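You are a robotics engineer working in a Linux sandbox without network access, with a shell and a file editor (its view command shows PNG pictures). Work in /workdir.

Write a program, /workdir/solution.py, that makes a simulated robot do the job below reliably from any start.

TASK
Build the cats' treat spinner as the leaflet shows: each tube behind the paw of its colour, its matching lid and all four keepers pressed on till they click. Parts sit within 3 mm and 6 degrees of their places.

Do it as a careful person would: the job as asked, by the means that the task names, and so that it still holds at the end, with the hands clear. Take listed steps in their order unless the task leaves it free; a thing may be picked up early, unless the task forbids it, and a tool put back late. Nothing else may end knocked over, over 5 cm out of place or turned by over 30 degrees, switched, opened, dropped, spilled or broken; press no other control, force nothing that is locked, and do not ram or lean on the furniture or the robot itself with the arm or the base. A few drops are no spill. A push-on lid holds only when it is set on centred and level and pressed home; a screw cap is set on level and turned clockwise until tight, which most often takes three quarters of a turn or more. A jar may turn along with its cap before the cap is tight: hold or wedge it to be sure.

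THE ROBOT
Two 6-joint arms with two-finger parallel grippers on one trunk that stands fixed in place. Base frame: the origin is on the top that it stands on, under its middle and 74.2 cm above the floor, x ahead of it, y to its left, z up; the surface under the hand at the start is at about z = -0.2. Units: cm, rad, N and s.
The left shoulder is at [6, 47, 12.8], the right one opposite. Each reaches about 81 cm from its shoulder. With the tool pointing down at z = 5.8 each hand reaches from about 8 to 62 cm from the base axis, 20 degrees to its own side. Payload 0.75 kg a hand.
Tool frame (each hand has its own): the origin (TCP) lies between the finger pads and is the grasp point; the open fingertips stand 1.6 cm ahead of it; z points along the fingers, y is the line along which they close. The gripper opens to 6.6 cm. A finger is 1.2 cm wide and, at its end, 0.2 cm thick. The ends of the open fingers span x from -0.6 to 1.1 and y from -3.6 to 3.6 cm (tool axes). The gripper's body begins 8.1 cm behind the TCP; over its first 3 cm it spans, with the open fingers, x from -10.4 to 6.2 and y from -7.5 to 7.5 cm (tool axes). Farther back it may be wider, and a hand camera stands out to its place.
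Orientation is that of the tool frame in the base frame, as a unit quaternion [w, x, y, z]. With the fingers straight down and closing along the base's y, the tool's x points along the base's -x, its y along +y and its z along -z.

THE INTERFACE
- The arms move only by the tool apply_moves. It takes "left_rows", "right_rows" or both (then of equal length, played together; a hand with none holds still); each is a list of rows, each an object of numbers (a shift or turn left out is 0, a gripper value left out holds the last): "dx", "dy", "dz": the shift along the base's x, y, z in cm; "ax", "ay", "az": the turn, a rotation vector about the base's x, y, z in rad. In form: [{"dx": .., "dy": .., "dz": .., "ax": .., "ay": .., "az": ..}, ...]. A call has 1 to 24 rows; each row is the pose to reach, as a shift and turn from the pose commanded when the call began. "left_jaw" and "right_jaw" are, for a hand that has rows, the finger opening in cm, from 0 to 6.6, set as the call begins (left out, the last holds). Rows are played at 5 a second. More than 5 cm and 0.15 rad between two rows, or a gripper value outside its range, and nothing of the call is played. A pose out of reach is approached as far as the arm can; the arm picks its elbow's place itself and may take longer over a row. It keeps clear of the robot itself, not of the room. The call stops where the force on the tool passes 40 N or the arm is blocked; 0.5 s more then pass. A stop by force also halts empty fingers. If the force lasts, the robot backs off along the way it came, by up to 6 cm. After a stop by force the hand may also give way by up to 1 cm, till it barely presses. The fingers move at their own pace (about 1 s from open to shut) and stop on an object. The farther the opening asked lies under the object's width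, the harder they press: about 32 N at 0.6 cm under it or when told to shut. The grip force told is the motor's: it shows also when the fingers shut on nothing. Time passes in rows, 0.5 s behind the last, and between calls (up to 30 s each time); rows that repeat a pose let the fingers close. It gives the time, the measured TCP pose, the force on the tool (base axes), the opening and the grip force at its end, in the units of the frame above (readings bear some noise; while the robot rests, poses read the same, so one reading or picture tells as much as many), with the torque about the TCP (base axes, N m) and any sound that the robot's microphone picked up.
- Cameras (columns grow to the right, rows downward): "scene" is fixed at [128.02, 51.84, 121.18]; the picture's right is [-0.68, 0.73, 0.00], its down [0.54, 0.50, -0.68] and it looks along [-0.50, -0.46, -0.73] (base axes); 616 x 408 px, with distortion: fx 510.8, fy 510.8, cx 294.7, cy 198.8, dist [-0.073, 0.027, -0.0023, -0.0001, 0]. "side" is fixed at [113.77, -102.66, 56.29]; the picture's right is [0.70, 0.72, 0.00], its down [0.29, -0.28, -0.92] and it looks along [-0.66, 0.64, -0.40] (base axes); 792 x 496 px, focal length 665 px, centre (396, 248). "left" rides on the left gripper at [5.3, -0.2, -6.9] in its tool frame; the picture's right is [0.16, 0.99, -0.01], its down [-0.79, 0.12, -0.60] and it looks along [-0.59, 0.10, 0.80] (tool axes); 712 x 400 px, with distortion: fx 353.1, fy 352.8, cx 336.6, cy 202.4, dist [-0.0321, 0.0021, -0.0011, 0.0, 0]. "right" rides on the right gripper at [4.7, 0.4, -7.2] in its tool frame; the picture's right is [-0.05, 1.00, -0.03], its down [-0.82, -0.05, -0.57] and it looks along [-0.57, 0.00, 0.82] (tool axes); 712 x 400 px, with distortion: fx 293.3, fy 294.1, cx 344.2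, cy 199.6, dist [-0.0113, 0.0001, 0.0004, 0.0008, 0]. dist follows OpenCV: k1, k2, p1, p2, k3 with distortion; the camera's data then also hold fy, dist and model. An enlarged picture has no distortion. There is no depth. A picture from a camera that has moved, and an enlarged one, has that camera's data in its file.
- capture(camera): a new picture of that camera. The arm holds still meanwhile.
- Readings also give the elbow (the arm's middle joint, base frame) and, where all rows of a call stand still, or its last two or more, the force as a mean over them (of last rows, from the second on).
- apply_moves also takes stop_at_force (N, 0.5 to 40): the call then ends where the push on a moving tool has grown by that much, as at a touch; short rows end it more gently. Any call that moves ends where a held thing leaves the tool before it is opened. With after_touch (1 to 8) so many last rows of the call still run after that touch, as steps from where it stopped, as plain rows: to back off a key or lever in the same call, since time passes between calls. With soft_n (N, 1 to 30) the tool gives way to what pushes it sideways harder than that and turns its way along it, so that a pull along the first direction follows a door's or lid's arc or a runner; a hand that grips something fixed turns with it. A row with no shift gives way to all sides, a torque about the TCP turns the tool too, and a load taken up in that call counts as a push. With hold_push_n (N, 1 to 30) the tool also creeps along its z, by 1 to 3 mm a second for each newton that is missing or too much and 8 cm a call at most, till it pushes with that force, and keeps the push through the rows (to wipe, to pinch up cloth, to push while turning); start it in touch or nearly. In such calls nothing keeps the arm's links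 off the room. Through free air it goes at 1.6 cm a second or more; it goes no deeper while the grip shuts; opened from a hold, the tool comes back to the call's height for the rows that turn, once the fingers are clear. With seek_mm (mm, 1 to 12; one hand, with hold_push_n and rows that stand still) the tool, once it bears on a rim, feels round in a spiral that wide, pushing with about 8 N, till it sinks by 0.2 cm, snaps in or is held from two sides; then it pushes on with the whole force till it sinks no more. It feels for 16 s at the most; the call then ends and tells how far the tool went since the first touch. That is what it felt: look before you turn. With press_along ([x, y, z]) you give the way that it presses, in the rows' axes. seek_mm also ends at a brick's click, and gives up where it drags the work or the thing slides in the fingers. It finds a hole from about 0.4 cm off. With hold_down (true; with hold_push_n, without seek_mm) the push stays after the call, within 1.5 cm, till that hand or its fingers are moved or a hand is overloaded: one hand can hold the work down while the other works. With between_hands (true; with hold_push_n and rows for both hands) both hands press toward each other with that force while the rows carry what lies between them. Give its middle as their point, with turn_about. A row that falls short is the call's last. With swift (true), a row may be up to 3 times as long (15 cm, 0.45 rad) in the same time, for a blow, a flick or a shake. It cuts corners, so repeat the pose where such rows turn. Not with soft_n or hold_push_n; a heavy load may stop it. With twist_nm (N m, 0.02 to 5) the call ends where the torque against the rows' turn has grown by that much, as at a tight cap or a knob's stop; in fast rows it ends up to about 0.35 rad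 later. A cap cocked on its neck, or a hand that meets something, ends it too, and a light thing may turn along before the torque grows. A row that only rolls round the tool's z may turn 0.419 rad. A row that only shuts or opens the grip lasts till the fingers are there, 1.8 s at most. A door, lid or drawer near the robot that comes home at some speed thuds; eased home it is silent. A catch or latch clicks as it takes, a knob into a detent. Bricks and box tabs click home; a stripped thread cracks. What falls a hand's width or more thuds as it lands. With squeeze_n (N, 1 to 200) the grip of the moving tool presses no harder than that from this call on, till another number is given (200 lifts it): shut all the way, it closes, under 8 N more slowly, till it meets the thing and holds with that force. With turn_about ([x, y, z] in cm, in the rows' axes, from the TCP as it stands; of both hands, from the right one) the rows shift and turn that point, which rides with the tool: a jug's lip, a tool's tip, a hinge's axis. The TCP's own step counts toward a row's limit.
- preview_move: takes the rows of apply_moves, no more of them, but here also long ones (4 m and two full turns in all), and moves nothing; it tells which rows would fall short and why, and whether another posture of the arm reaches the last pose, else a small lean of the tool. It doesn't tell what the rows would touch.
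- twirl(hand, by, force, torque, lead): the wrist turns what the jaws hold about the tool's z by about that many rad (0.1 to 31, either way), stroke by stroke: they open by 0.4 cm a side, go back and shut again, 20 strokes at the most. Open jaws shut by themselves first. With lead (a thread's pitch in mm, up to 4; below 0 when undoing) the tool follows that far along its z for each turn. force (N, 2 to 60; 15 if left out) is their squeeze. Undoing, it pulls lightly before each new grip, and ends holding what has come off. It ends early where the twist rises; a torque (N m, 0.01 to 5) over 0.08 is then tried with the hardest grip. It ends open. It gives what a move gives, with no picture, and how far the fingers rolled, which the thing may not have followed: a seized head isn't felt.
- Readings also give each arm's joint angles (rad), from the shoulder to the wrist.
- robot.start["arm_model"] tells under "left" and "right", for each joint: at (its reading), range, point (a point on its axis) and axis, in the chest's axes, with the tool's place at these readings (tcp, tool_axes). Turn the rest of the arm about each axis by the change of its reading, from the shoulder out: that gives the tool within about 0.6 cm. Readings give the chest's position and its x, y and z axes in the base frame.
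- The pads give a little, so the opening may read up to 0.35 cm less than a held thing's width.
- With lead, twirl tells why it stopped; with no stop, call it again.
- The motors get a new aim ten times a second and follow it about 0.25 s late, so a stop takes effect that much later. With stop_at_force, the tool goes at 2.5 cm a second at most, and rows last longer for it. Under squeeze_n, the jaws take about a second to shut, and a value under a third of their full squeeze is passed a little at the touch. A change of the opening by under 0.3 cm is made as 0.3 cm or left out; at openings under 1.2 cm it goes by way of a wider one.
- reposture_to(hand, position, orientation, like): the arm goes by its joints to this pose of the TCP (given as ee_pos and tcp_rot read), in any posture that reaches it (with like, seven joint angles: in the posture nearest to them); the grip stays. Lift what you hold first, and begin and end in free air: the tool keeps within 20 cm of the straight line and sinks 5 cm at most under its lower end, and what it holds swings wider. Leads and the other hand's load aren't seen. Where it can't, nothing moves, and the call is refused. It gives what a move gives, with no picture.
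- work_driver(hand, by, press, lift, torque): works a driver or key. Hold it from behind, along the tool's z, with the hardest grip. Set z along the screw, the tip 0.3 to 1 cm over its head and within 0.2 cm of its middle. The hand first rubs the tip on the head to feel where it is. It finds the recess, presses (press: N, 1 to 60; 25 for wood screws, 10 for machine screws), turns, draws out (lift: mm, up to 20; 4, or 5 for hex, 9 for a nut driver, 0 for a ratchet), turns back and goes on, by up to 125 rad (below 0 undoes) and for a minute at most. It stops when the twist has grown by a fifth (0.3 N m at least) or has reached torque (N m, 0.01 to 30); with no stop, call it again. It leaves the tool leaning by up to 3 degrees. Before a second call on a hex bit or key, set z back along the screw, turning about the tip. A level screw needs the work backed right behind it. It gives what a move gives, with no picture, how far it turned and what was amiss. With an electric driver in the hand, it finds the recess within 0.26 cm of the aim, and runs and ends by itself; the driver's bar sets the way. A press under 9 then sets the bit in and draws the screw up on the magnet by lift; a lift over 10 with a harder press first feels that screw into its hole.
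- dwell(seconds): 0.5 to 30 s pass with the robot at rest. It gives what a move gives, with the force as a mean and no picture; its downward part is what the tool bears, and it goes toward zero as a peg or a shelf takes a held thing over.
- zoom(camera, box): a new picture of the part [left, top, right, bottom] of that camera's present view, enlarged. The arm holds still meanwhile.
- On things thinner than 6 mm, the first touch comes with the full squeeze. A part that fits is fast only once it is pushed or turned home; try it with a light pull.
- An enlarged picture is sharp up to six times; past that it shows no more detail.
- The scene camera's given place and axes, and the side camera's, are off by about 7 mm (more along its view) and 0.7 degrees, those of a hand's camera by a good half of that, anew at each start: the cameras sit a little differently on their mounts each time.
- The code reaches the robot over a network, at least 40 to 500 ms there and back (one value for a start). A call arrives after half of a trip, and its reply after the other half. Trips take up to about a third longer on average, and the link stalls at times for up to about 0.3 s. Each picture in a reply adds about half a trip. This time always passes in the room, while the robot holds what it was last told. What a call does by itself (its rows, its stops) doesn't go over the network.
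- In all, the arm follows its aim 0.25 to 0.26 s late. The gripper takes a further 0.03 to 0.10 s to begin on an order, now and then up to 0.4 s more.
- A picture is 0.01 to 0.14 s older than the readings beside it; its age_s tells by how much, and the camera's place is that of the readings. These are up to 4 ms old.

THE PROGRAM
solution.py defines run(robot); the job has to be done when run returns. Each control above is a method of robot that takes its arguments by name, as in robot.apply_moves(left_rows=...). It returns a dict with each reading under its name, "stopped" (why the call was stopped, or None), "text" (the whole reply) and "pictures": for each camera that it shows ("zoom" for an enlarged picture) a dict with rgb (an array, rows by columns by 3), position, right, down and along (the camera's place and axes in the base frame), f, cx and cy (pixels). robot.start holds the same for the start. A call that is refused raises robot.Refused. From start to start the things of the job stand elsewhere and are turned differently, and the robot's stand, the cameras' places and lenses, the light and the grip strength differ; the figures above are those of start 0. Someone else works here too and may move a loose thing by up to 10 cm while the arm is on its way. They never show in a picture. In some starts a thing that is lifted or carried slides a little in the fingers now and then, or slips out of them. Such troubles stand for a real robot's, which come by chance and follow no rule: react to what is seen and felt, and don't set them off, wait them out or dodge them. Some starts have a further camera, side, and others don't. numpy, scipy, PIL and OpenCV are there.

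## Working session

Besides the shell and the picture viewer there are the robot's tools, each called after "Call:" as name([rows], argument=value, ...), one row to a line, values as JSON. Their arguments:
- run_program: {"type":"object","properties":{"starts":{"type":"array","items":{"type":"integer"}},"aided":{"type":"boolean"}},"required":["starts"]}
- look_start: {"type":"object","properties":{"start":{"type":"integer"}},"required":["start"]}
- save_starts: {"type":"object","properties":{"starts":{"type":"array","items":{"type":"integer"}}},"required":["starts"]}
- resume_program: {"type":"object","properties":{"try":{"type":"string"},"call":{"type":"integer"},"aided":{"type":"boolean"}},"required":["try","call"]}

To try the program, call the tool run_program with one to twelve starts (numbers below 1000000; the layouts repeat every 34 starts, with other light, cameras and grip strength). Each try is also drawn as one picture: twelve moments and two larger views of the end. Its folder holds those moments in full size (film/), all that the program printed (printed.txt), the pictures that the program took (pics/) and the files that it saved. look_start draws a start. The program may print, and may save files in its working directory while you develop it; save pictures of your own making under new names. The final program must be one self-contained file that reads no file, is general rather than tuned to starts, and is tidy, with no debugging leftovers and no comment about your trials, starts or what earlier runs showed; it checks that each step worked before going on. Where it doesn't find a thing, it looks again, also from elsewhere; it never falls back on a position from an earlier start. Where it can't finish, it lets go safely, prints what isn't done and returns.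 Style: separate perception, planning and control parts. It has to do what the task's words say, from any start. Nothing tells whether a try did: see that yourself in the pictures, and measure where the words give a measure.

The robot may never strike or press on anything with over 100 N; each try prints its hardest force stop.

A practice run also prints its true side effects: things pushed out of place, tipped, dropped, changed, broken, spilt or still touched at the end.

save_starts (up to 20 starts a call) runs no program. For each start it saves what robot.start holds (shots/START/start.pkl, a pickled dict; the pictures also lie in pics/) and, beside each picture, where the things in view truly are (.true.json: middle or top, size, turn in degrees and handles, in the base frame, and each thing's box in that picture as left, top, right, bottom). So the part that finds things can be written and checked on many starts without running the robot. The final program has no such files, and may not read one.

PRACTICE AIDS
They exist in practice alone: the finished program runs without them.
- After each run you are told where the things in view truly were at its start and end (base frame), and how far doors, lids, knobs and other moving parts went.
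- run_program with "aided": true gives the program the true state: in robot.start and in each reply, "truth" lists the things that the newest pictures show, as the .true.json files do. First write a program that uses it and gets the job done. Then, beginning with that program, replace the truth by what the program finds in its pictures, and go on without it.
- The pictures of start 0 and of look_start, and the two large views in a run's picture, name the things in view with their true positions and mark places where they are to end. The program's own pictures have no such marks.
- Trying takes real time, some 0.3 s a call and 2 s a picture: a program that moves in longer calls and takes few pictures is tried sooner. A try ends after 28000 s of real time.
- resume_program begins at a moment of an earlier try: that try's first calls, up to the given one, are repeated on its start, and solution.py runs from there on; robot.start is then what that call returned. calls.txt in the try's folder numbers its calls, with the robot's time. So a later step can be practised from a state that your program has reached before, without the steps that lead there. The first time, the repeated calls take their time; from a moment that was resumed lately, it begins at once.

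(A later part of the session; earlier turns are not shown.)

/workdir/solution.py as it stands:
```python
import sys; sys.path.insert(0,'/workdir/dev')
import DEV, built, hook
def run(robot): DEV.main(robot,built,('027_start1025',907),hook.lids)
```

```bash
cd /workdir; cat src/40_scene.py
```

```text
# ======================================================================================
# Perception: the scene
# ======================================================================================

PLAIN = {"board": 0.6, "tray": 0.4}  # the merit of a thing that is plainly seen


class Trouble(Exception):
    """A step did not work out."""


def disc(centre, reach, heights=(0,)):
    return np.array([np.r_[centre[:2], z] + reach * turn(Z * k * np.pi / 6)[0]
                     for k in range(12) for z in heights])


def spun(local, centre, span=360, step=10):
    """A pose, turned about the vertical in steps of degrees and put over a point."""
    return [pose((*centre[:2], 0), turn(Z * angle * DEG)) @ local
            for angle in np.arange(-span / 2, span / 2, step)]


class Scene:
    """Where everything is, as far as the pictures have shown it."""

    def __init__(self, robot):
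        self.hands = {side: Hand(robot, side) for side in SHOULDERS}
        self.cameras = [Camera(robot, name) for name in ("scene", "side")
                        if name in robot.start["pictures"]]
        self.table = Frame()
        self.table.believe(pose(-0.4 * Z), 0.5 * Z, 0)
        for camera in self.cameras:
            camera.believe(camera.local, 0.8, 0.011)
        self.things, self.lost, self.board, self.trays, self.hues = [], [], None, {}, {}

    def of_kind(self, *kinds):
        return [thing for thing in self.things if thing.kind in kinds]

    @property
    def holder(self):
        return next((hand for hand in self.hands.values() if hand.held), None)

    @property
    def limbs(self):
        return [body for hand in self.hands.values() for body in hand.bodies]

    @property
    def landmarks(self):
        """The things that stand still and whose shapes are known exactly."""
        return [thing for thing in self.of_kind("board", "tray", *RESTS)
                if self.table in thing.lineage()]

    @property
    def loose_parts(self):
        return [part for part in self.of_kind(*RESTS) if part.parent is self.table]

    def lose(self, part):
        """Takes a part off the list, and keeps in mind where it was last."""
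        if self.holder and self.holder.held is part:
            self.holder.held = None
        part.attach(self.table, part.world)
        self.things.remove(part)
        self.lost.append(part)

    def far_views(self, points):
        return [camera.view(points, self.limbs) for camera in self.cameras]

    def floor(self, places):
        """How high over the table a part would lie at these places."""
        heights = np.zeros(np.shape(places)[:-1])
        for thing in self.of_kind("board", "tray"):
            over = np.all(np.abs(thing.own(places)[..., :2]) < thing.shape.high[:2], axis=-1)
            heights[over] = thing.size * (BOARD_TOP if thing is self.board else TRAY_FLOOR)
        return heights

    def respin(self, views, tube):
        """Only its small pins show how a tube is turned, so every turn is tried."""
        start, belief, trials = tube.local, tube.cov, []
        for angle in range(0, 180, 30):
            tube.believe(start @ rest(0, Z, wrap(angle, 180)), 0, 0)
            tube.cov[5, 5] = 0.03
            align(views, [tube], self.things, tube, 200)
            refine(views, [tube], self.things, [tube], (2.0,))
            trials.append((support(views, tube, self.things)[0] + 0.02 * (not angle), tube.local))
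        tube.local = tube.mean = max(trials, key=lambda trial: trial[0])[1]
        tube.cov = belief

    def agreement(self, views):
        """How well some views bear out all the landmarks that they should show."""
        shares, weights = np.transpose([support(views, body, self.things) for body in self.landmarks])
        return (shares @ weights + 4) / (weights.sum() + 10)

    def look(self, hand, points, loose):
        """Fits the loose things, the hand and what it holds to new pictures of a place."""
        far, close = self.far_views(points), [hand.camera.view(blinds=self.limbs)]
        DEV.record(self, hand, far, close, loose)
        marks, held = self.landmarks, [hand.held] if hand.held else []
        frames = [*loose, hand.grip, hand.tool, *self.cameras]
        needed = [body for body in loose + held if body.kind != "tray"]

        def fit():
            for frame in loose:
                align(far, [b for b in marks if frame in b.lineage()], self.things, frame, 600)
            align(close, marks, self.things, hand.tool)
            align(far + close, held, self.things, hand.grip, 1000)
            refine(far + close, marks + held, self.things, frames, (5.0, 2.5))
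            for body in needed:
                if body.kind == "tube" and body.parent is not self.board:
                    self.respin(far + close, body)
            refine(far + close, marks + held, self.things, frames, (1.2,))
            return np.array([support(far + close, body, self.things)[0] for body in needed]
                            + [1.4 * self.agreement(close)])

        shares = fit()
        if np.any(shares < 0.72):
            narrow = [(frame, frame.local, frame.fitted_cov) for frame in frames + held]
            for frame in [*loose, hand.grip, hand.tool]:
                frame.local, frame.cov = frame.mean, 12 * frame.cov
            wide = fit()
            if wide.sum() > shares.sum() + 0.1:
                DEV.note('  WIDE', shares, wide)
                shares = wide
            else:
                for frame, *kept in narrow:
                    frame.local, frame.fitted_cov = kept
        DEV.looked(self, hand, far + close, loose, shares[-1] / 1.4)
        for body, share in zip(needed, shares):
            if share < 0.33 and self.board not in body.lineage()[1:]:
                if body in self.loose_parts:
                    self.lose(body)
                raise Trouble(f"the {body.kind} is not seen where it should be")
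        if shares[-1] > 0.62:
            hand.learn()


class Surveyor:
    """Finds the things of a scene as they are laid out."""

    def __init__(self, scene):
        self.scene, self.views, self.glances = scene, [], []

    def merit(self, views, body):
        """How well the views and glances bear a body out; what is little seen counts for less."""
        share, seen = support(self.with_glances(views), body, self.scene.things + [body])
        return share * seen / (seen + 8)

    def fit(self, views, body, *spreads):
        views, screens = self.with_glances(views), self.scene.things + [body]
        body.believe(body.local, *spreads)
        align(views, [body], screens, body, 600)
        refine(views, [body], screens, [body])
        return body

    def with_glances(self, views):
        return views + [view for view in self.close_views if view not in views]

    def candidates(self, views, model, poses, reach, step, count, tipping=0.0, sizing=0.0):
        """Copies of a model, fitted where the views show something like it."""
        found = []
        for _, local in sweep(views, model, poses, reach, step, count):
            twist = min(0.2, 1.0 / length(model.shape.high[:2]))
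            found.append(self.fit(views, model.twin(local), (step, step, tipping),
                                  (tipping, tipping, twist), sizing))
        return found

    @property
    def close_views(self):
        return [view for _, view in self.glances]

    def is_free(self, body):
        """Whether a body has its place to itself."""
        others = [thing for thing in self.scene.things if thing is not body and thing.kind != "tray"]
        return all(thing.distance(body.skin()).min() > -0.25 < body.distance(thing.skin()).min()
                   and length(thing.centre - body.centre) > 1.2 for thing in others)

    def adopt(self, views, candidates, least):
        """Adds the best of the candidates to the scene, if it is good enough."""
        merits = {body: self.merit(views, body) for body in candidates
                  if body not in self.scene.things and self.is_free(body)}
        best = max(merits, key=merits.get, default=None)
        DEV.note('adopt', candidates and candidates[0].kind, np.sort(list(merits.values()))[::-1][:3], best and best.place)
        if best is None or merits[best] < least:
            return None
        self.scene.things.append(best)
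        if best.shape.tone in WARM:
            self.sort_colours(views, best)
        return best

    def sort_colours(self, views, part):
        """Of two loose parts of a kind that have warm colours, the yellower is the yellow one."""
        colours = [sample(trace.view.rgb, (trace.pixels - 3 * trace.normal)[None])[0]
                   for trace in trace_all(views, [part], self.scene.things)]
        if colours:
            self.scene.hues[part] = np.median(hue_saturation_value(np.vstack(colours))[0])
        pair = [other for other in self.scene.loose_parts
                if other.kind == part.kind and other in self.scene.hues]
        shapes = sorted((other.shape for other in pair), key=lambda shape: WARM.index(shape.tone))
        for other, shape in zip(sorted(pair, key=self.scene.hues.get), shapes):
            DEV.note('hue', other.kind, other.shape.tone, shape.tone, self.scene.hues[other])
            other.shape = shape

    def adjust(self):
        """Makes the cameras, the table's height and the things agree with each other."""
        scene, bodies = self.scene, self.scene.landmarks
        for body in bodies:
            if body.kind in RESTS:
                tipping = 0.06 if body.kind == "keeper" else 0.004
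                body.believe(body.local, (3, 3, 0.06), (tipping, tipping, 0.1))
            else:
                body.believe(body.local, (3, 3, 0.02), 0.1 * Z, 0.03)
        refine(self.views + self.close_views, bodies, scene.things,
               [scene.table, *scene.cameras, *bodies, *(hand.tool for hand, _ in self.glances)])

    def aim_camera(self, view, board, sightings):
        """Turns a camera so that the board falls on the likeliest of its sightings of it."""
        camera, trials = view.frame, []
        given, cov = camera.mean, camera.cov
        for sighting in [board, *sightings]:
            swing = np.cross(*unit(np.array([sighting.centre, board.centre]) - given[:3, 3]))
            camera.believe(moved(given, np.r_[0, 0, 0, swing]), 0.5, 0.004)
            camera.cov[2, 2] = 9
            align([view], [board], [board], camera)
            refine([view], [board], [board], [camera])
            trials.append((self.merit([view], board) - 30 * length(swing) ** 2, camera.local))
        merit, camera.local = max(trials, key=lambda trial: trial[0])
        camera.mean, camera.cov = given, cov
        return merit

    def find_board(self, middle):
        """Seeks the board in each fixed camera, then brings the cameras into line on it."""
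        scene, sightings, merits = self.scene, [], {}
        for view in scene.far_views(disc(middle, 38)):
            sightings.append([])
            for size in (0.96, 1.04):
                model = Body("board", board_shape(), parent=scene.table, size=size)
                poses = spun(rest(0), middle, step=5)
                sightings[-1] += self.candidates([view], model, poses, 30, 0.6, 3, sizing=0.03)
            merits |= {trial: self.merit([view], trial) for trial in sightings[-1]}
        board = max(merits, key=merits.get)
        if merits[board] < 0.35:
            return False
        self.views = scene.far_views(disc(board.place, 22))
        agreement = lambda body: sum(map(self.aim_camera, self.views, [body] * 2, sightings))
        scene.board = max([board, board.twin(board.local @ rest(0, Z, 180))], key=agreement)
        agreement(scene.board)
        scene.things.append(scene.board)
        self.adjust()
        return True

    def find_tray(self, side):
        scene, found = self.scene, []
        middle = scene.board.place + 4 * X + 32 * np.sign(SHOULDERS[side]) * Y
        views = scene.far_views(disc(middle, 32))
        holders = side == "right"
        for size in [scene.board.size] if holders else np.linspace(0.91, 1.08, 7):
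            model = Body("tray", tray_shape(holders), parent=scene.table, size=size)
            poses = spun(rest(0), middle, 360 if holders else 90, 3)
            found += self.candidates(views, model, poses, 20, 0.6, 6 if holders else 2, sizing=0.01)
        scene.trays[side] = self.adopt(views, found, 0.1)
        if not scene.trays[side]:
            raise Trouble(f"the {side} tray is not to be seen")
        return scene.trays[side]

    def find_bystander(self, kind, shape, middle, reach, least):
        """Seeks round a place for a big thing that the arms have to keep clear of."""
        views = self.scene.far_views(disc(middle, reach + 14, (0, shape.high[2])))
        model, poses = Body(kind, shape, parent=self.scene.table), spun(rest(0), middle, 80, 4)
        self.adopt(views, self.candidates(views, model, poses, reach, 1.0, 6, sizing=0.03), least)

    def lacking(self, sides=tuple(KIT)):
        """A model for each part of the kit that the scene does not hold."""
        scene = self.scene
        return [model for side in sides for kind, shape, number in KIT[side]
                for model in [Body(kind, shape, parent=scene.table, gauge=scene.board)]
                * (number - sum(part.shape.tone == shape.tone for part in scene.of_kind(kind)))]

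    def find_standing(self, side, views, least):
        """Seeks the lacking parts as they are laid out: standing on their tray."""
        tray, lacking, found = self.scene.trays[side], self.lacking([side]), {}
        for model in lacking:
            if model not in found:
                poses = model.resting(RESTS[model.kind][0], (*tray.place[:2], tray.size * TRAY_FLOOR), 15)
                found[model] = self.candidates(
                    views, model, poses, 16, 0.25, 4 if side == "left" else 18,
                    tipping=0.06 if model.kind == "keeper" else 0.01)
            self.adopt(views, found[model], least)

    def tray_views(self, side):
        place = self.scene.trays[side].place
        return self.scene.far_views(np.r_[disc(place, 17), disc(place, 10, (14,))])

    def find_rest(self):
        """Finds what the fixed cameras show round the board."""
        for side in KIT:
            self.find_tray(side)
            views = self.tray_views(side)
            self.views += views
            self.adjust()
            self.find_standing(side, views, 0.3)
            self.adjust()
        board, tray = self.scene.board, self.scene.trays["right"]
        self.find_bystander("leaflet", leaflet_shape(), board.place - 20 * X, 28, 0.1)
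        self.find_bystander("basket", basket_shape(), tray.place - (20, 32, 0), 14, 0.22)

    def glance(self, hand):
        """Adds what a hand's camera shows from where it is."""
        twin = hand.frozen()
        view = twin.camera.view(blinds=twin.fingers)
        for tries in (5000, 1500):
            align([view], self.scene.landmarks, self.scene.things, twin.tool, tries)
        refine([view], self.scene.landmarks, self.scene.things, [twin.tool])
        self.glances.append((twin, view))

    def complete(self):
        """Checks and sharpens the survey with the glances, and fixes the cameras' poses."""
        scene = self.scene
        DEV.record(self)
        self.adjust()
        for part in scene.of_kind(*RESTS):
            share, seen = support(self.close_views, part, scene.things)
            if self.merit(self.views, part) < 0.4 or (share < 0.4 and seen > 10):
                DEV.note('WEED', part.kind, part.place, share, seen)
                scene.things.remove(part)
        for side in KIT:
            if self.lacking([side]):
                self.find_standing(side, self.tray_views(side), 0.38)
        self.adjust()
        DEV.drawn(scene, self.views + self.close_views, 'survey')
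        for camera in scene.cameras:
            camera.believe(camera.local, 0.05, 0.0004)
        for hand, view in self.glances:
            DEV.note('glance', hand.side, scene.agreement([view]), hand.tool.offset()[:6] * [1, 1, 1, 57, 57, 57])
            if scene.agreement([view]) > 0.45:
                hand.learn()
        paws = self.read_paws()
        self.views, self.glances = [], []
        return paws

    def read_paws(self):
        """The paws' colours along the board, told apart by how much redder than green they are."""
        board, redness = self.scene.board, np.zeros(3)
        spots = np.array(list(itertools.product(*[np.linspace(-1.2, 1.2, 9)] * 2, [BOARD_TOP])))
        stickers = carry(board.world, board.size * np.array(
            [spots + ((k - 1) * PITCH, PAW_ROW, 0) for k in range(3)]))
        for view in self.views + self.close_views:
            points, eye = stickers.reshape(-1, 3), view.world[:3, 3]
            hidden = np.any([body.hides(points, eye) for body in self.scene.things], axis=0)
            if view in self.close_views:
                hidden |= np.any([body.hides(points, eye) for body in view.blinds], axis=0)
            shown = (view.shows(points) & ~hidden).reshape(3, -1)
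            tint = (view.colours(points) @ (1, -1, 0)).reshape(3, -1)
            redness += np.sum(shown * (tint - np.median(tint[shown] if shown.any() else 0)), axis=1)
        DEV.note('paws', redness)
        return [("teal", "yellow", "orange")[rank] for rank in redness.argsort().argsort()]


class Searcher(Surveyor):
    """Finds things again that have been moved, dropped or shifted in the fingers."""

    def views_of(self, thing):
        """Pictures that show the thing: earlier ones if there are, else new ones."""
        scene = self.scene
        views = {view.frame: view for view in self.views if view.shows(thing.skin()).mean() > 0.9}
        if len(views) == len(scene.cameras):
            return list(views.values())
        self.views += scene.far_views(np.r_[disc(thing.place, 19), disc(thing.place, 12, (16,))])
        return self.views[-len(scene.cameras):]

    def follow_base(self, base):
        """Brings the board or a tray up to date, however far it has been pushed."""
        scene, views = self.scene, self.views_of(base)
        if self.merit(views, self.fit(views, base, (0.3, 0.3, 0), 0.03 * Z)) > PLAIN[base.kind]:
            return
        views, k = scene.far_views(disc(base.place, 30)), scene.things.index(base)
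        scene.things.remove(base)
        poses = spun(rest(base.local[2, 3]), base.place, step=4)
        found = self.candidates(views, base.twin(base.local), poses, 14, 0.6, 6)
        best = max([base, *found], key=lambda body: self.merit(views, body) + 0.04 * (body is base))
        DEV.note('follow', base.kind, difference(base.local, best.local), self.merit(views, best))
        base.local = best.local
        scene.things.insert(k, base)

    def check(self):
        """Looks at everything again, and gives up the parts that are no longer where they were."""
        scene, self.views, self.glances = self.scene, [], []
        for base in scene.of_kind("board", "tray"):
            self.follow_base(base)
        for part in [thing for thing in scene.landmarks if thing.kind in RESTS]:
            views = self.views_of(part)
            if part.parent is scene.table:
                trial = self.fit(views, part, (0.3, 0.3, 0.05), (0.03, 0.03, 0.1))
                gone = self.merit(views, trial) < 0.38
            else:
                seated = part.local
                self.fit(views, part, 0.15, 0.03)
                shares, seen = np.transpose([support([view], part, scene.things) for view in views])
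                DEV.note('  seated', part.kind, shares, seen, part.offset()[:6] * [1, 1, 1, 57, 57, 57])
                part.local, gone = seated, shares.max() < 0.33 and seen.sum() > 30
            if gone:
                DEV.note('GONE', part.kind, part.place, self.merit(views, part))
                scene.lose(part)

    def find_held(self, hand):
        """Seeks the pose of a part that has slid or swung between the fingers."""
        scene, part, start, found = self.scene, hand.held, hand.grip.local, []
        views = [*scene.far_views(disc(part.centre, 9, part.centre[2] + np.array([-8, 8]))),
                 hand.camera.view(blinds=scene.limbs)]
        down = -hand.tool.world[2, :3]
        for angle, sag in itertools.product(range(-80, 81, 16), (0, 1.5)):
            hand.grip.believe(shifted(start, sag * down) @ rest(0, Y, angle), (0.6, 0.1, 0.6), 0.12)
            align(views, [part], scene.things, hand.grip, 600)
            refine(views, [part], scene.things, [hand.grip])
            found.append((self.merit(views, part) - abs(angle) / 1000, hand.grip.local))
        merit, best = max(found, key=lambda entry: entry[0])
        hand.grip.local = best if merit > 0.4 else start
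        DEV.note('held', merit, to_twist(inverse(start) @ best))

    def polish(self, views, body):
        """Fits copies from scattered starts, since the body may lean on something."""
        random, top = np.random.default_rng(0), self.merit(views, body)
        for _ in range(16):
            centre = pose(body.size * (body.shape.low + body.shape.high) / 2)
            step = from_twist(random.normal(0, np.repeat((0.4, 0.2), 3)))
            trial = self.fit(views, body.twin(body.local @ centre @ step @ inverse(centre)), 0.5, 0.15)
            if self.merit(views, trial) > top and self.is_free(trial):
                body, top = trial, self.merit(views, trial)
        return body

    def find_astray(self, model, middle, guesses):
        """Seeks a part round a place, however it lies; gives a merit, the part and its views."""
        scene = self.scene
        views = scene.far_views(disc(middle, 17, (0, 14)))
        found = [self.fit(views, model.twin(inverse(scene.table.world) @ guess), 0.3, 0.08)
                 for guess in guesses]
        floors = np.unique(scene.floor([disc(middle, reach) for reach in (0, 7, 14)]))
        for floor, way in itertools.product(floors, RESTS[model.kind]):
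            poses = model.resting(way, (*middle[:2], floor), 20 if model.kind in PRESSED else 10)
            for group in filter(None, (views, self.close_views[-1:])):
                found += self.candidates(group, model, poses, 15, 0.35, 3, tipping=0.1)
        found = sorted(filter(self.is_free, found), key=lambda body: -self.merit(views, body))
        found = [self.polish(views, body) for body in found[:3]]
        best = max(found, key=lambda body: self.merit(views, body), default=None)
        DEV.note('astray', np.array([self.merit(views, body) for body in found]))
        if best is None or self.merit(views, best) < 0.33:
            return 0.0, None, views
        centre = pose(best.size * (best.shape.low + best.shape.high) / 2)
        around = best.centre + 2.5 * (best.skin() - best.centre)
        views = scene.far_views(around) + [hand.camera.view(around, hand.fingers) for hand, _ in self.glances[-1:]]
        found = [self.fit(views, best.twin(best.local @ centre @ rest(0, X, angle) @ inverse(centre)), 0.15, 0.06)
                 for angle in (0, 180)]
        best = max(found, key=lambda body: self.merit(views, body))
        DEV.note('FOUND', best.kind, best.place, lean(best.world) / DEG, np.array([self.merit(views, b) for b in found]), DEV.true(scene, best)); DEV.drawn(scene, views, 'astray', [best])
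        return self.merit(views, best), best, views
```

```bash
cd /workdir; cat dev/hook.py; cat dev/build.py; cat dev/DEV.py; cat src/20_shapes.py | head -120
```

```text
import DEV
from built import *
def survey(robot):
    job=Job(robot); job.survey(); DEV.checkpoint(job)
    for p in job.scene.of_kind(*RESTS): DEV.note('part',p.kind,DEV.true(job.scene,p))
def lids(job):
    sk,scene=job.skills,job.scene; seat=job.next_seat(); tr=job.choose(seat); drive=sk.drives[tr.side]; hand=drive.hand; part=hand.held
    parent=seat.frame(scene.board).parent; goal=Frame(inverse(parent.world)@tr.goal,parent); depth=part.size*DEPTHS['lid']
    sk.carry_to(drive,goal); DEV.quiet=True; DEV.record=lambda *a:0
    for name,way,ang in STRATS:
      for k,err in enumerate(ERRS):
        try: sk.hover(drive,goal,depth+.55)
        except Trouble as e: print(e)
        B=scene.board.world[:3,:3]; s0=goal.world; mouth=shifted(s0@pose(depth*Z),B@np.r_[err,0]); w=B@np.array(way)*(1 if k%2 else -1); hs=[]
        at=lambda a,h,t: moved(mouth,np.r_[a*w+h*Z,np.cross(Z,w)*t*DEG])
        if ang:
            sk.bring(drive,at(.45,.7,ang),.7,.15)
            for a,h,t in ((.45,.1,ang),(-.3,0,ang),(-.2,-.4,0),(0,-.55,0)):
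                sk.bring(drive,at(a,h,t),.2); hs.append(B.T@(part.place-at(a,h,t)[:3,3]))
        else:
            sk.creep(drive,at(0,.3,0),3); sk.creep(drive,at(0,-.55,0))
        miss=sk.watch_goal(hand,goal)
        print(name,err,'IN ' if miss[2,3]<.6 and lean(miss)<5*DEG else 'out',B.T@goal.world[:3,:3]@miss[:3,3],round(lean(miss)/DEG),round(lean(goal.world)/DEG),*hs[:2],drive.clicks,DEV.count)
        sk.bring(drive,s0@pose((depth+.6)*Z),.5)
STRATS=[('y12',(0,1,0),12),('d12',(.5,.87,0),12),('y8',(0,1,0),8),('st',(0,0,0),0)]
ERRS=[(0,0),(0,0),(.2,0),(-.2,0),(0,.2),(0,-.2),(-.15,-.15),(.15,.15)]
"""build.py dev [run call] | final"""
import glob,sys,re
src='\n\n'.join(open(f).read() for f in sorted(glob.glob('/workdir/src/*.py')))
open('/workdir/dev/built.py','w').write(src.replace('import cv2\n','import cv2, DEV\n',1))
if sys.argv[1]=='final':
    open('/workdir/solution.py','w').write(''.join(l for l in src.splitlines(True) if not l.lstrip().startswith('DEV.')))
elif sys.argv[1]=='dev':
    res=(sys.argv[2],int(sys.argv[3])) if sys.argv[3:] else None
    open('/workdir/solution.py','w').write(f"import sys; sys.path.insert(0,'/workdir/dev')\nimport DEV, built\ndef run(robot): DEV.main(robot,built,{res})\n")
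import numpy as np, cv2, sys, os, time, pickle, traceback, glob
cv2.setNumThreads(1); np.set_printoptions(precision=2,suppress=True,linewidth=200)
G=None; quiet=False; count=0; verbose=False; truth=None; T0=time.time(); simt=0; calls=0; robot=None
N={'spinner board':'board','slotted upright':'upright','treat tube':'tube','black keeper':'keeper','tube lid':'lid'}
def note(*a):
    if not quiet: print(*[round(float(x),2) if isinstance(x,(float,np.floating)) else x for x in a])
def extra(r):
    return ' | '.join(l for l in r['text'].split('\n') if not l.startswith(('t:','left_','right_','chest','left joints allow','right joints allow')))
def called(drive,control,args):
    global truth,simt
    r=drive.reply; truth=r.get('truth',truth); simt=r['t']; e=extra(r)
    if e or verbose: note('   >',calls,r['t'],control,{k:(len(v) if 'rows' in k else v) for k,v in args.items() if k not in('position','orientation','like')},drive.hand.reading[:3,3],'F',r[drive.side+'_force'],'w',drive.hand.width,e)
def true(scene,body):
    if not truth: return ''
    tb=[t for t in truth if t['name']=='spinner board']; c=[t for t in truth if N.get(t['name'])==body.kind]
    if not tb or not c: return ''
    tb=tb[0]; off=scene.board.centre-tb['centre']; t=min(c,key=lambda t:np.linalg.norm(body.centre-off-t['centre']))
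    return f"TRUE err {body.centre-off-t['centre']} tilt {t['tilt']} foot,top {(np.array(t['foot_top_z'])-tb['foot_top_z'][0])/tb['size'][0]*27}"
def miss(scene,hand,goal):
    e=G['to_twist'](G['inverse'](goal.world)@hand.held.world)
    note('  part-goal',e[:3],e[3:]*57,'grip',G['to_twist'](G['pose'](-G['PAD'])@hand.grip.local)*[1,1,1,57,57,57],'base lean',G['lean'](goal.world)*57,true(scene,hand.held))
def looked(scene,hand,views,loose,own):
    global count
    from lib import overlay,montage
    count+=1; bodies=scene.landmarks+([hand.held] if hand.held else [])
    focus=[b for b in loose if hasattr(b,'shape')]+([hand.held] if hand.held else [])
    note(f'  look {count} c{calls} t={simt:.0f} own {own:.2f} tool',hand.tool.offset()[:3],*[f"{b.kind} {np.array([G['support']([v],b,scene.things)[0] for v in views])}"+(f" moved {np.linalg.norm(b.offset()[:3]):.2f}" if np.linalg.norm(b.offset()[:3])>.1 else '') for b in focus])
    os.makedirs('look',exist_ok=True)
    montage([overlay(G,v,bodies,scene.things) for v in views],3,f'look/{count:03d}.jpg')
def drawn(scene,views,name,more=[]):
    global count
    from lib import overlay,montage
    count+=1; os.makedirs('look',exist_ok=True); note('  drawn',count,name)
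    montage([overlay(G,v,scene.things+more,scene.things+more) for v in views],3,f'look/{count:03d}.jpg')
class Proxy:
    def __init__(s,r): s._r=r; s.start=r.start; s.Refused=r.Refused
    def __getattr__(s,n):
        f=getattr(s._r,n)
        def g(**k):
            global calls,truth,zooms
            zooms+=n=='zoom'
            calls+=1; r=f(**k); truth=r.get('truth',truth); return r
        return g
class P(pickle.Pickler):
    def persistent_id(s,o): return 'robot' if o is robot else None
class U(pickle.Unpickler):
    def persistent_load(s,i): return robot
job0=None; zooms=0
def tag(view): view.src=(os.getcwd(),zooms-1)
def record(*things):
    if robot is None: return
    class Q(pickle.Pickler):
        def persistent_id(s,o): return 'robot' if o is robot or (len(things)>1 and isinstance(o,G['PoseErrors'])) else None
    os.makedirs('rec',exist_ok=True); Q(open(f'rec/{count+1}.pkl','wb')).dump((*things,truth))
def pic(d,k):
    import json
    f=sorted(glob.glob(d+'/pics/*_zoom.png'),key=lambda f:int(os.path.basename(f).split('_')[0]))[k]; p=json.load(open(f[:-3]+'json')); p['rgb']=cv2.imread(f)[...,::-1]; return p
def patch(built):
    V=built.View
    def st(s,d): src,frame,blinds=d; V.__init__(s,pic(*src),frame,blinds); s.src=src
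    V.__getstate__=lambda s:(s.src,s.frame,s.blinds); V.__setstate__=st
def checkpoint(job):
    global job0; job0=job
    if robot is None: return
    os.makedirs('ckpt',exist_ok=True); P(open(f'ckpt/{calls}.pkl','wb')).dump(job); note(f'== ckpt {calls} t={simt:.0f} real {time.time()-T0:.0f}')
def main(r,built,resume=None,hook=None):
    global G,robot,calls
    patch(built); G=vars(built); robot=Proxy(r); out=sys.stdout; sys.stdout=open('log.txt','w',1)
    try:
        if resume:
            calls=resume[1]; job=U(open(sorted(glob.glob(f'/workdir/runs/*{resume[0]}*/ckpt/{calls}.pkl'))[-1],'rb')).load()
            if hook: hook(job)
            else: job.work(); job.finish()
        elif hook: hook(robot)
        else: built.run(robot)
    except Exception: print(traceback.format_exc(limit=-2)); job0 and checkpoint(job0)
    note(f'END calls {calls} real {time.time()-T0:.0f} cpu {time.process_time():.0f}')
# ======================================================================================
# The things: their shapes at size 1 (the kit's true size is measured on the board)
# ======================================================================================

COLOURS = ("teal", "orange", "yellow")
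WARM = COLOURS[1:]
TONES = ("any", "dim", "dark", "pale", "wood") + COLOURS
HUES = {  # the range of the hue in degrees, as it is in the shade, and the least saturation
    "wood": (-4, 44, 0.22), "teal": (115, 210, 0.25), **dict.fromkeys(WARM, (0, 66, 0.3))}

BOARD_SIZE, BOARD_TOP, SOCKET_FLOOR, PITCH, PAW_ROW = (27.0, 13.0), 2.6, 0.86, 7.0, -4.28
UPRIGHT_SIZE, SLOT_WIDTH, SLOT_DEPTH = (1.4, 3.6, 13.0), 0.95, 2.8
TUBE_RADIUS, TUBE_HEIGHT, AXLE_HEIGHT, PIN_RADIUS = 1.85, 10.0, 6.6, 0.4
CAP_SIZE, TONGUE_SIZE = (2.0, 4.2, 1.3), (1.2, 0.84, 1.6)
LID_RADIUS, LID_HEIGHT, LID_DEPTH = 2.23, 1.3, 0.95
TRAY_SIDE, TRAY_FLOOR = 29.0, 0.53


def board_shape():
    shape = Shape("wood", 0.6)
    for cut in ((0, 2, 0), (2, 0, 0), (0.8, 0.8, 0)):
        shape.block(Z * BOARD_TOP / 2, np.r_[BOARD_SIZE, BOARD_TOP] - cut)
    shape.outline(Z * BOARD_TOP, BOARD_SIZE, 1.3)
    for k in range(4):
        shape.outline(((k - 1.5) * PITCH, 0, BOARD_TOP), (1.5, 3.67), kind="hole", step=0.45)
    for k in range(3):
        shape.outline(((k - 1) * PITCH, PAW_ROW, BOARD_TOP + 0.02), (3.46, 3.46), 0.4,
                      kind="print", tone="pale")
    return shape.finish()


def upright_shape():
    """The origin is under the foot; x runs through the slot."""
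    shape = Shape("wood", 0.45)
    thick, wide, high = UPRIGHT_SIZE
    floor, bevel, prong = high - SLOT_DEPTH, 0.18, (wide - SLOT_WIDTH) / 2
    shape.block(Z * floor / 2, (thick, wide, floor))
    shape.outline((0, 0, 0), (thick, wide), up=-Z)
    for face in (X, -X):
        bottom = face * thick / 2 + Z * floor
        shape.line(bottom - Y * SLOT_WIDTH / 2, bottom + Y * SLOT_WIDTH / 2, (face, Z), step=0.3)
    for end in (Y, -Y):
        shape.block(end * (wide - prong) / 2 + Z * (floor + SLOT_DEPTH / 2 - 0.05),
                    (thick, prong, SLOT_DEPTH - 0.1))
        outer, inner = end * wide / 2 + Z * high, end * (SLOT_WIDTH / 2 + bevel) + Z * high
        shape.line(outer - X * thick / 2, outer + X * thick / 2, (end, Z), step=0.3)
        shape.line(inner - X * thick / 2, inner + X * thick / 2, (Z, unit(Z - end)), weight=0.5)
        for face in (X, -X):
            corner = face * (thick / 2 - 0.05) + end * (wide / 2 - 0.05)
            shape.line(corner, corner + Z * high, (face, end), radius=0.05)
            cheek = face * thick / 2 + end * SLOT_WIDTH / 2
            shape.line(cheek + Z * floor, cheek + Z * (high - bevel), (face, -end))
            shape.line(inner + face * thick / 2, outer + face * thick / 2, (face, Z), step=0.3)
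    return shape.finish()


def tube_shape(colour):
    """The origin is in the middle of the axle, which runs along x."""
    shape = Shape(colour, 0.45)
    mouth = Z * (TUBE_HEIGHT - AXLE_HEIGHT)
    shape.cylinder(-Z * AXLE_HEIGHT, mouth, TUBE_RADIUS, (False, False))
    shape.ring(-Z * (AXLE_HEIGHT - 0.03), -Z, TUBE_RADIUS - 0.02)
    shape.ring(mouth, Z, TUBE_RADIUS + 0.05)
    shape.ring(mouth, Z, 1.55, hole=True)
    shape.step = 0.28
    for out in (X, -X):
        shape.cylinder(out * TUBE_RADIUS, out * 2.65, 0.7, (False, True))
        shape.cylinder(out * 2.65, out * 3.45, PIN_RADIUS, (False, True), tone="any")
    return shape.finish()


def keeper_shape():
    """The origin is where the tongue leaves the cap; y runs along the cap."""
    shape = Shape("dark", 0.3)
    shape.box(Z * CAP_SIZE[2] / 2, CAP_SIZE, 0.32)
    shape.box(-Z * (TONGUE_SIZE[2] / 2 - 0.15), np.add(TONGUE_SIZE, 0.3 * Z), 0.2)
    return shape.finish()


def lid_shape(colour):
    """The origin is in the middle of the open underside."""
    shape = Shape(colour, 0.4)
    shape.cylinder((0, 0, 0), Z * (LID_HEIGHT - 0.08), LID_RADIUS, (False, False))
    shape.ring(Z * 0.02, -Z, LID_RADIUS - 0.05)
    shape.ring(Z * (LID_HEIGHT - 0.02), Z, LID_RADIUS - 0.05)
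    shape.ring(Z * LID_HEIGHT, Z, 0.63, hole=True)
    shape.ring(Z * 0, -Z, 1.98, hole=True)
    return shape.finish()


def tray_shape(holders):
    shape, side = Shape("wood", 1.2), TRAY_SIDE
    shape.block(Z * (TRAY_FLOOR - 0.1) / 2, (side - 0.3, side - 0.3, TRAY_FLOOR - 0.1))
    for out in (X, Y, -X, -Y):
        along = np.cross(Z, out)
        crest, half = out * (side / 2 - 0.28) + Z * 1.2, along * (side / 2 - 1)
        shape.block(out * (side / 2 - 0.28) + Z * 0.7, np.abs(0.4 * out + side * along) + Z * 1.4)
        for face in (out, -out):
            shape.line(crest - half, crest + half, (Z, face), radius=0.28, weight=0.25)
    if holders:
        for y in (-9.6, -3.2, 3.2, 9.6):
            for x, size in ((-5.55, (4.6, 2.4, 1.8)), (5.97, (1.9, 2.2, 1.6))):
                shape.box(np.array([x, y, 0.5 + size[2] / 2]), size, 0.1, weight=0.25)
    return shape.finish()


def leaflet_shape():
    """The origin is under the middle of the front edge; the leaflet faces along x."""
    shape = Shape("pale", 2.0)
    rise = np.array([-12.6, 0, 25.2])
    up, front = unit(rise), unit(np.cross(Y, rise))
    shape.hull([corner + 20 * out for corner in (0 * X, rise, -18.4 * X) for out in (Y, -Y)])
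    shape.line(rise - 20 * Y, rise + 20 * Y, (front, 0.01 * up - front))
    shape.line(0.2 * Z - 20 * Y, 0.2 * Z + 20 * Y, (front, -0.01 * up - front))
    for out in (Y, -Y):
        shape.line(20 * out, 20 * out + rise, (front, 0.01 * out - front))
    return shape.finish()


def basket_shape():
```

```bash
cd /workdir; grep -E "^(y12|d12|y8|st) " runs/028_start1025/log.txt | cut -c1-150; cat src/10_geometry.py | sed -n 1,110p
```

```text
y12 (0, 0) IN  [-0.08  0.07  0.21] 2 2 [ 0.13 -0.08 -0.04] [-0.05 -0.09  0.03] 5 3
y12 (0, 0) IN  [-0.04  0.03  0.43] 1 1 [-0.02 -0.02  0.22] [ 0.01 -0.04  0.05] 5 5
y12 (0.2, 0) IN  [0.05 0.07 0.43] 4 4 [ 0.02  0.01 -0.21] [-0.03 -0.12  0.09] 5 7
y12 (-0.2, 0) IN  [-0.11  0.02  0.44] 1 0 [-0.06  0.01  0.15] [ 0.15 -0.12  0.1 ] 5 9
y12 (0, 0.2) IN  [0.01 0.11 0.49] 2 1 [ 0.02 -0.1   0.09] [ 0.05 -0.08  0.13] 5 11
y12 (0, -0.2) out [0.01 0.03 0.46] 7 6 [ 0.03 -0.02 -0.07] [ 0.09 -0.    0.04] 5 13
y12 (-0.15, -0.15) out [-0.    0.04  0.43] 7 5 [ 0.07 -0.06 -0.09] [ 0.01 -0.07  0.1 ] 5 15
y12 (0.15, 0.15) out [0.01 0.17 0.74] 6 4 [ 0.   -0.09 -0.12] [0.06 0.07 0.01] 5 17
d12 (0, 0) IN  [-0.02  0.09  0.25] 1 1 [-0.   -0.07 -0.06] [-0.   -0.09  0.07] 5 19
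d12 (0, 0) out [-0.02  0.04  0.46] 16 3 [ 0.08 -0.07  0.2 ] [ 0.29 -0.02  0.36] 5 21
d12 (0.2, 0) IN  [-0.02  0.03  0.17] 1 1 [-0.08 -0.08 -0.09] [-0.02 -0.12 -0.05] 5 23
d12 (-0.2, 0) IN  [-0.05  0.02  0.38] 1 1 [-0.08 -0.04 -0.11] [ 0.08 -0.01 -0.04] 5 25
d12 (0, 0.2) out [-0.04  0.19  0.21] 9 5 [-0.02 -0.09  0.23] [ 0.05 -0.05  0.05] 5 27
d12 (0, -0.2) out [-0.09 -0.14  0.74] 5 6 [ 0.14 -0.15  0.36] [0.26 0.07 0.26] 5 29
d12 (-0.15, -0.15) out [ 0.01 -0.01  0.43] 5 4 [-0.05 -0.05 -0.11] [-0.01  0.01 -0.06] 5 31
d12 (0.15, 0.15) IN  [0.03 0.07 0.29] 1 2 [ 0.15 -0.17  0.41] [0.16 0.   0.11] 5 33
y8 (0, 0) IN  [0.03 0.03 0.44] 2 1 [ 0.01 -0.06 -0.11] [-0.05 -0.06  0.01] 5 36
y8 (0, 0) IN  [-0.14  0.05  0.37] 1 1 [ 0.1   0.03 -0.11] [-0.06 -0.05  0.  ] 5 38
y8 (0.2, 0) IN  [-0.03  0.04  0.22] 1 0 [ 0.12 -0.05  0.19] [-0.12 -0.13  0.  ] 5 40
y8 (-0.2, 0) IN  [-0.08  0.06  0.42] 2 1 [ 0.02 -0.04 -0.15] [-0.02  0.04 -0.04] 5 42
y8 (0, 0.2) IN  [-0.01  0.08  0.44] 1 0 [-0.06 -0.08 -0.18] [ 0.04 -0.04  0.1 ] 5 44
y8 (0, -0.2) IN  [-0.14 -0.    0.46] 4 4 [-0.1   0.02 -0.15] [ 0.01 -0.02 -0.02] 5 47
y8 (-0.15, -0.15) IN  [-0.11 -0.02  0.5 ] 5 4 [ 0.02 -0.08 -0.04] [ 0.02 -0.09  0.12] 5 49
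y8 (0.15, 0.15) IN  [0.01 0.07 0.4 ] 2 3 [-0.02 -0.02 -0.16] [ 0.02  0.01 -0.04] 5 51
st (0, 0) out [-0.23 -0.06  0.56] 14 12 5 54
st (0, 0) out [-0.15  0.01  0.46] 8 5 5 57
st (0.2, 0) out [-0.02  0.01  0.65] 3 3 5 59
st (-0.2, 0) out [-0.13  0.1   0.34] 13 12 5 61
st (0, 0.2) out [-0.24  0.31  0.76] 6 7 5 65
st (0, -0.2) IN  [0.   0.08 0.46] 1 0 5 67
st (-0.15, -0.15) out [-0.23 -0.06  0.54] 16 15 5 69
st (0.15, 0.15) out [0.08 0.18 0.95] 5 5 5 71
# ======================================================================================
# Geometry
# ======================================================================================

X, Y, Z = np.eye(3)
DEG = np.pi / 180


def unit(vectors):
    return vectors / np.maximum(np.linalg.norm(vectors, axis=-1, keepdims=True), 1e-9)


def length(vectors):
    return np.linalg.norm(vectors, axis=-1)


def dots(a, b):
    return np.sum(a * b, axis=-1)


def wrap(angle, period=2 * np.pi):
    return (angle + period / 2) % period - period / 2


def ramp(value, zero, one):
    return np.clip((value - zero) / (one - zero), 0, 1)


def turn(vector):
    return cv2.Rodrigues(np.asarray(vector, float))[0]


def turn_vector(matrix):
    return Rotation.from_matrix(matrix).as_rotvec()


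def pose(place=(0, 0, 0), axes=None):
    result = np.eye(4)
    result[:3, 3] = place
    if axes is not None:
        result[:3, :3] = axes
    return result


def inverse(frame):
    return pose(-frame[:3, :3].T @ frame[:3, 3], frame[:3, :3].T)


def shifted(frame, shift):
    return pose(frame[:3, 3] + shift, frame[:3, :3])


def carry(frame, points):
    return np.asarray(points) @ frame[:3, :3].T + frame[:3, 3]


def from_twist(twist):
    return pose(twist[:3], turn(twist[3:6]))


def to_twist(frame):
    return np.r_[frame[:3, 3], turn_vector(frame[:3, :3])]


def difference(start, end):
    """The shift and turn, in base axes, that lead from one pose to another."""
    return np.r_[end[:3, 3] - start[:3, 3], turn_vector(end[:3, :3] @ start[:3, :3].T)]


def moved(frame, step):
    return pose(frame[:3, 3] + step[:3], turn(step[3:]) @ frame[:3, :3])


def heading(vector):
    return np.arctan2(vector[1], vector[0])


def lean(frame):
    return np.arccos(np.clip(frame[2, 2], -1, 1))


class Shape:
    """A rigid thing as convex solids and as short pieces of the edges that show on it.

    A piece of edge has a point, a direction, the normals of the two faces that meet in
    it, the radius with which it is rounded, its length, a weight and the thing's tone.
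    """

    def __init__(self, tone, step):
        self.tone, self.step = tone, step
        self.pieces, self.solids, self.skin = [], [], []

    def piece(self, point, along, faces, size, radius=0.0, weight=1.0, tone=None):
        tone = TONES.index(tone or self.tone)
        self.pieces.append(np.r_[point, along, faces[0], faces[1], radius, size, weight, tone])

    def line(self, start, end, faces, step=None, **style):
        start, span = np.array(start, float), np.subtract(end, start)
        count = max(1, round(length(span) / (step or self.step)))
        for share in (np.arange(count) + 0.5) / count:
            self.piece(start + share * span, unit(span), faces, length(span) / count, **style)

    def ring(self, centre, axis, radius, hole=False, arc=(0, 2 * np.pi), **style):
        """The rim of a disc or of a hole that faces along the axis."""
        first = X if abs(axis[0]) < 0.5 else Y
        second = np.cross(np.abs(axis), first)
        span = arc[1] - arc[0]
        count = max(round(span * radius / self.step), round(span * 1.6))
        for angle in arc[0] + span * (np.arange(count) + 0.5) / count:
            out = np.cos(angle) * first + np.sin(angle) * second
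```

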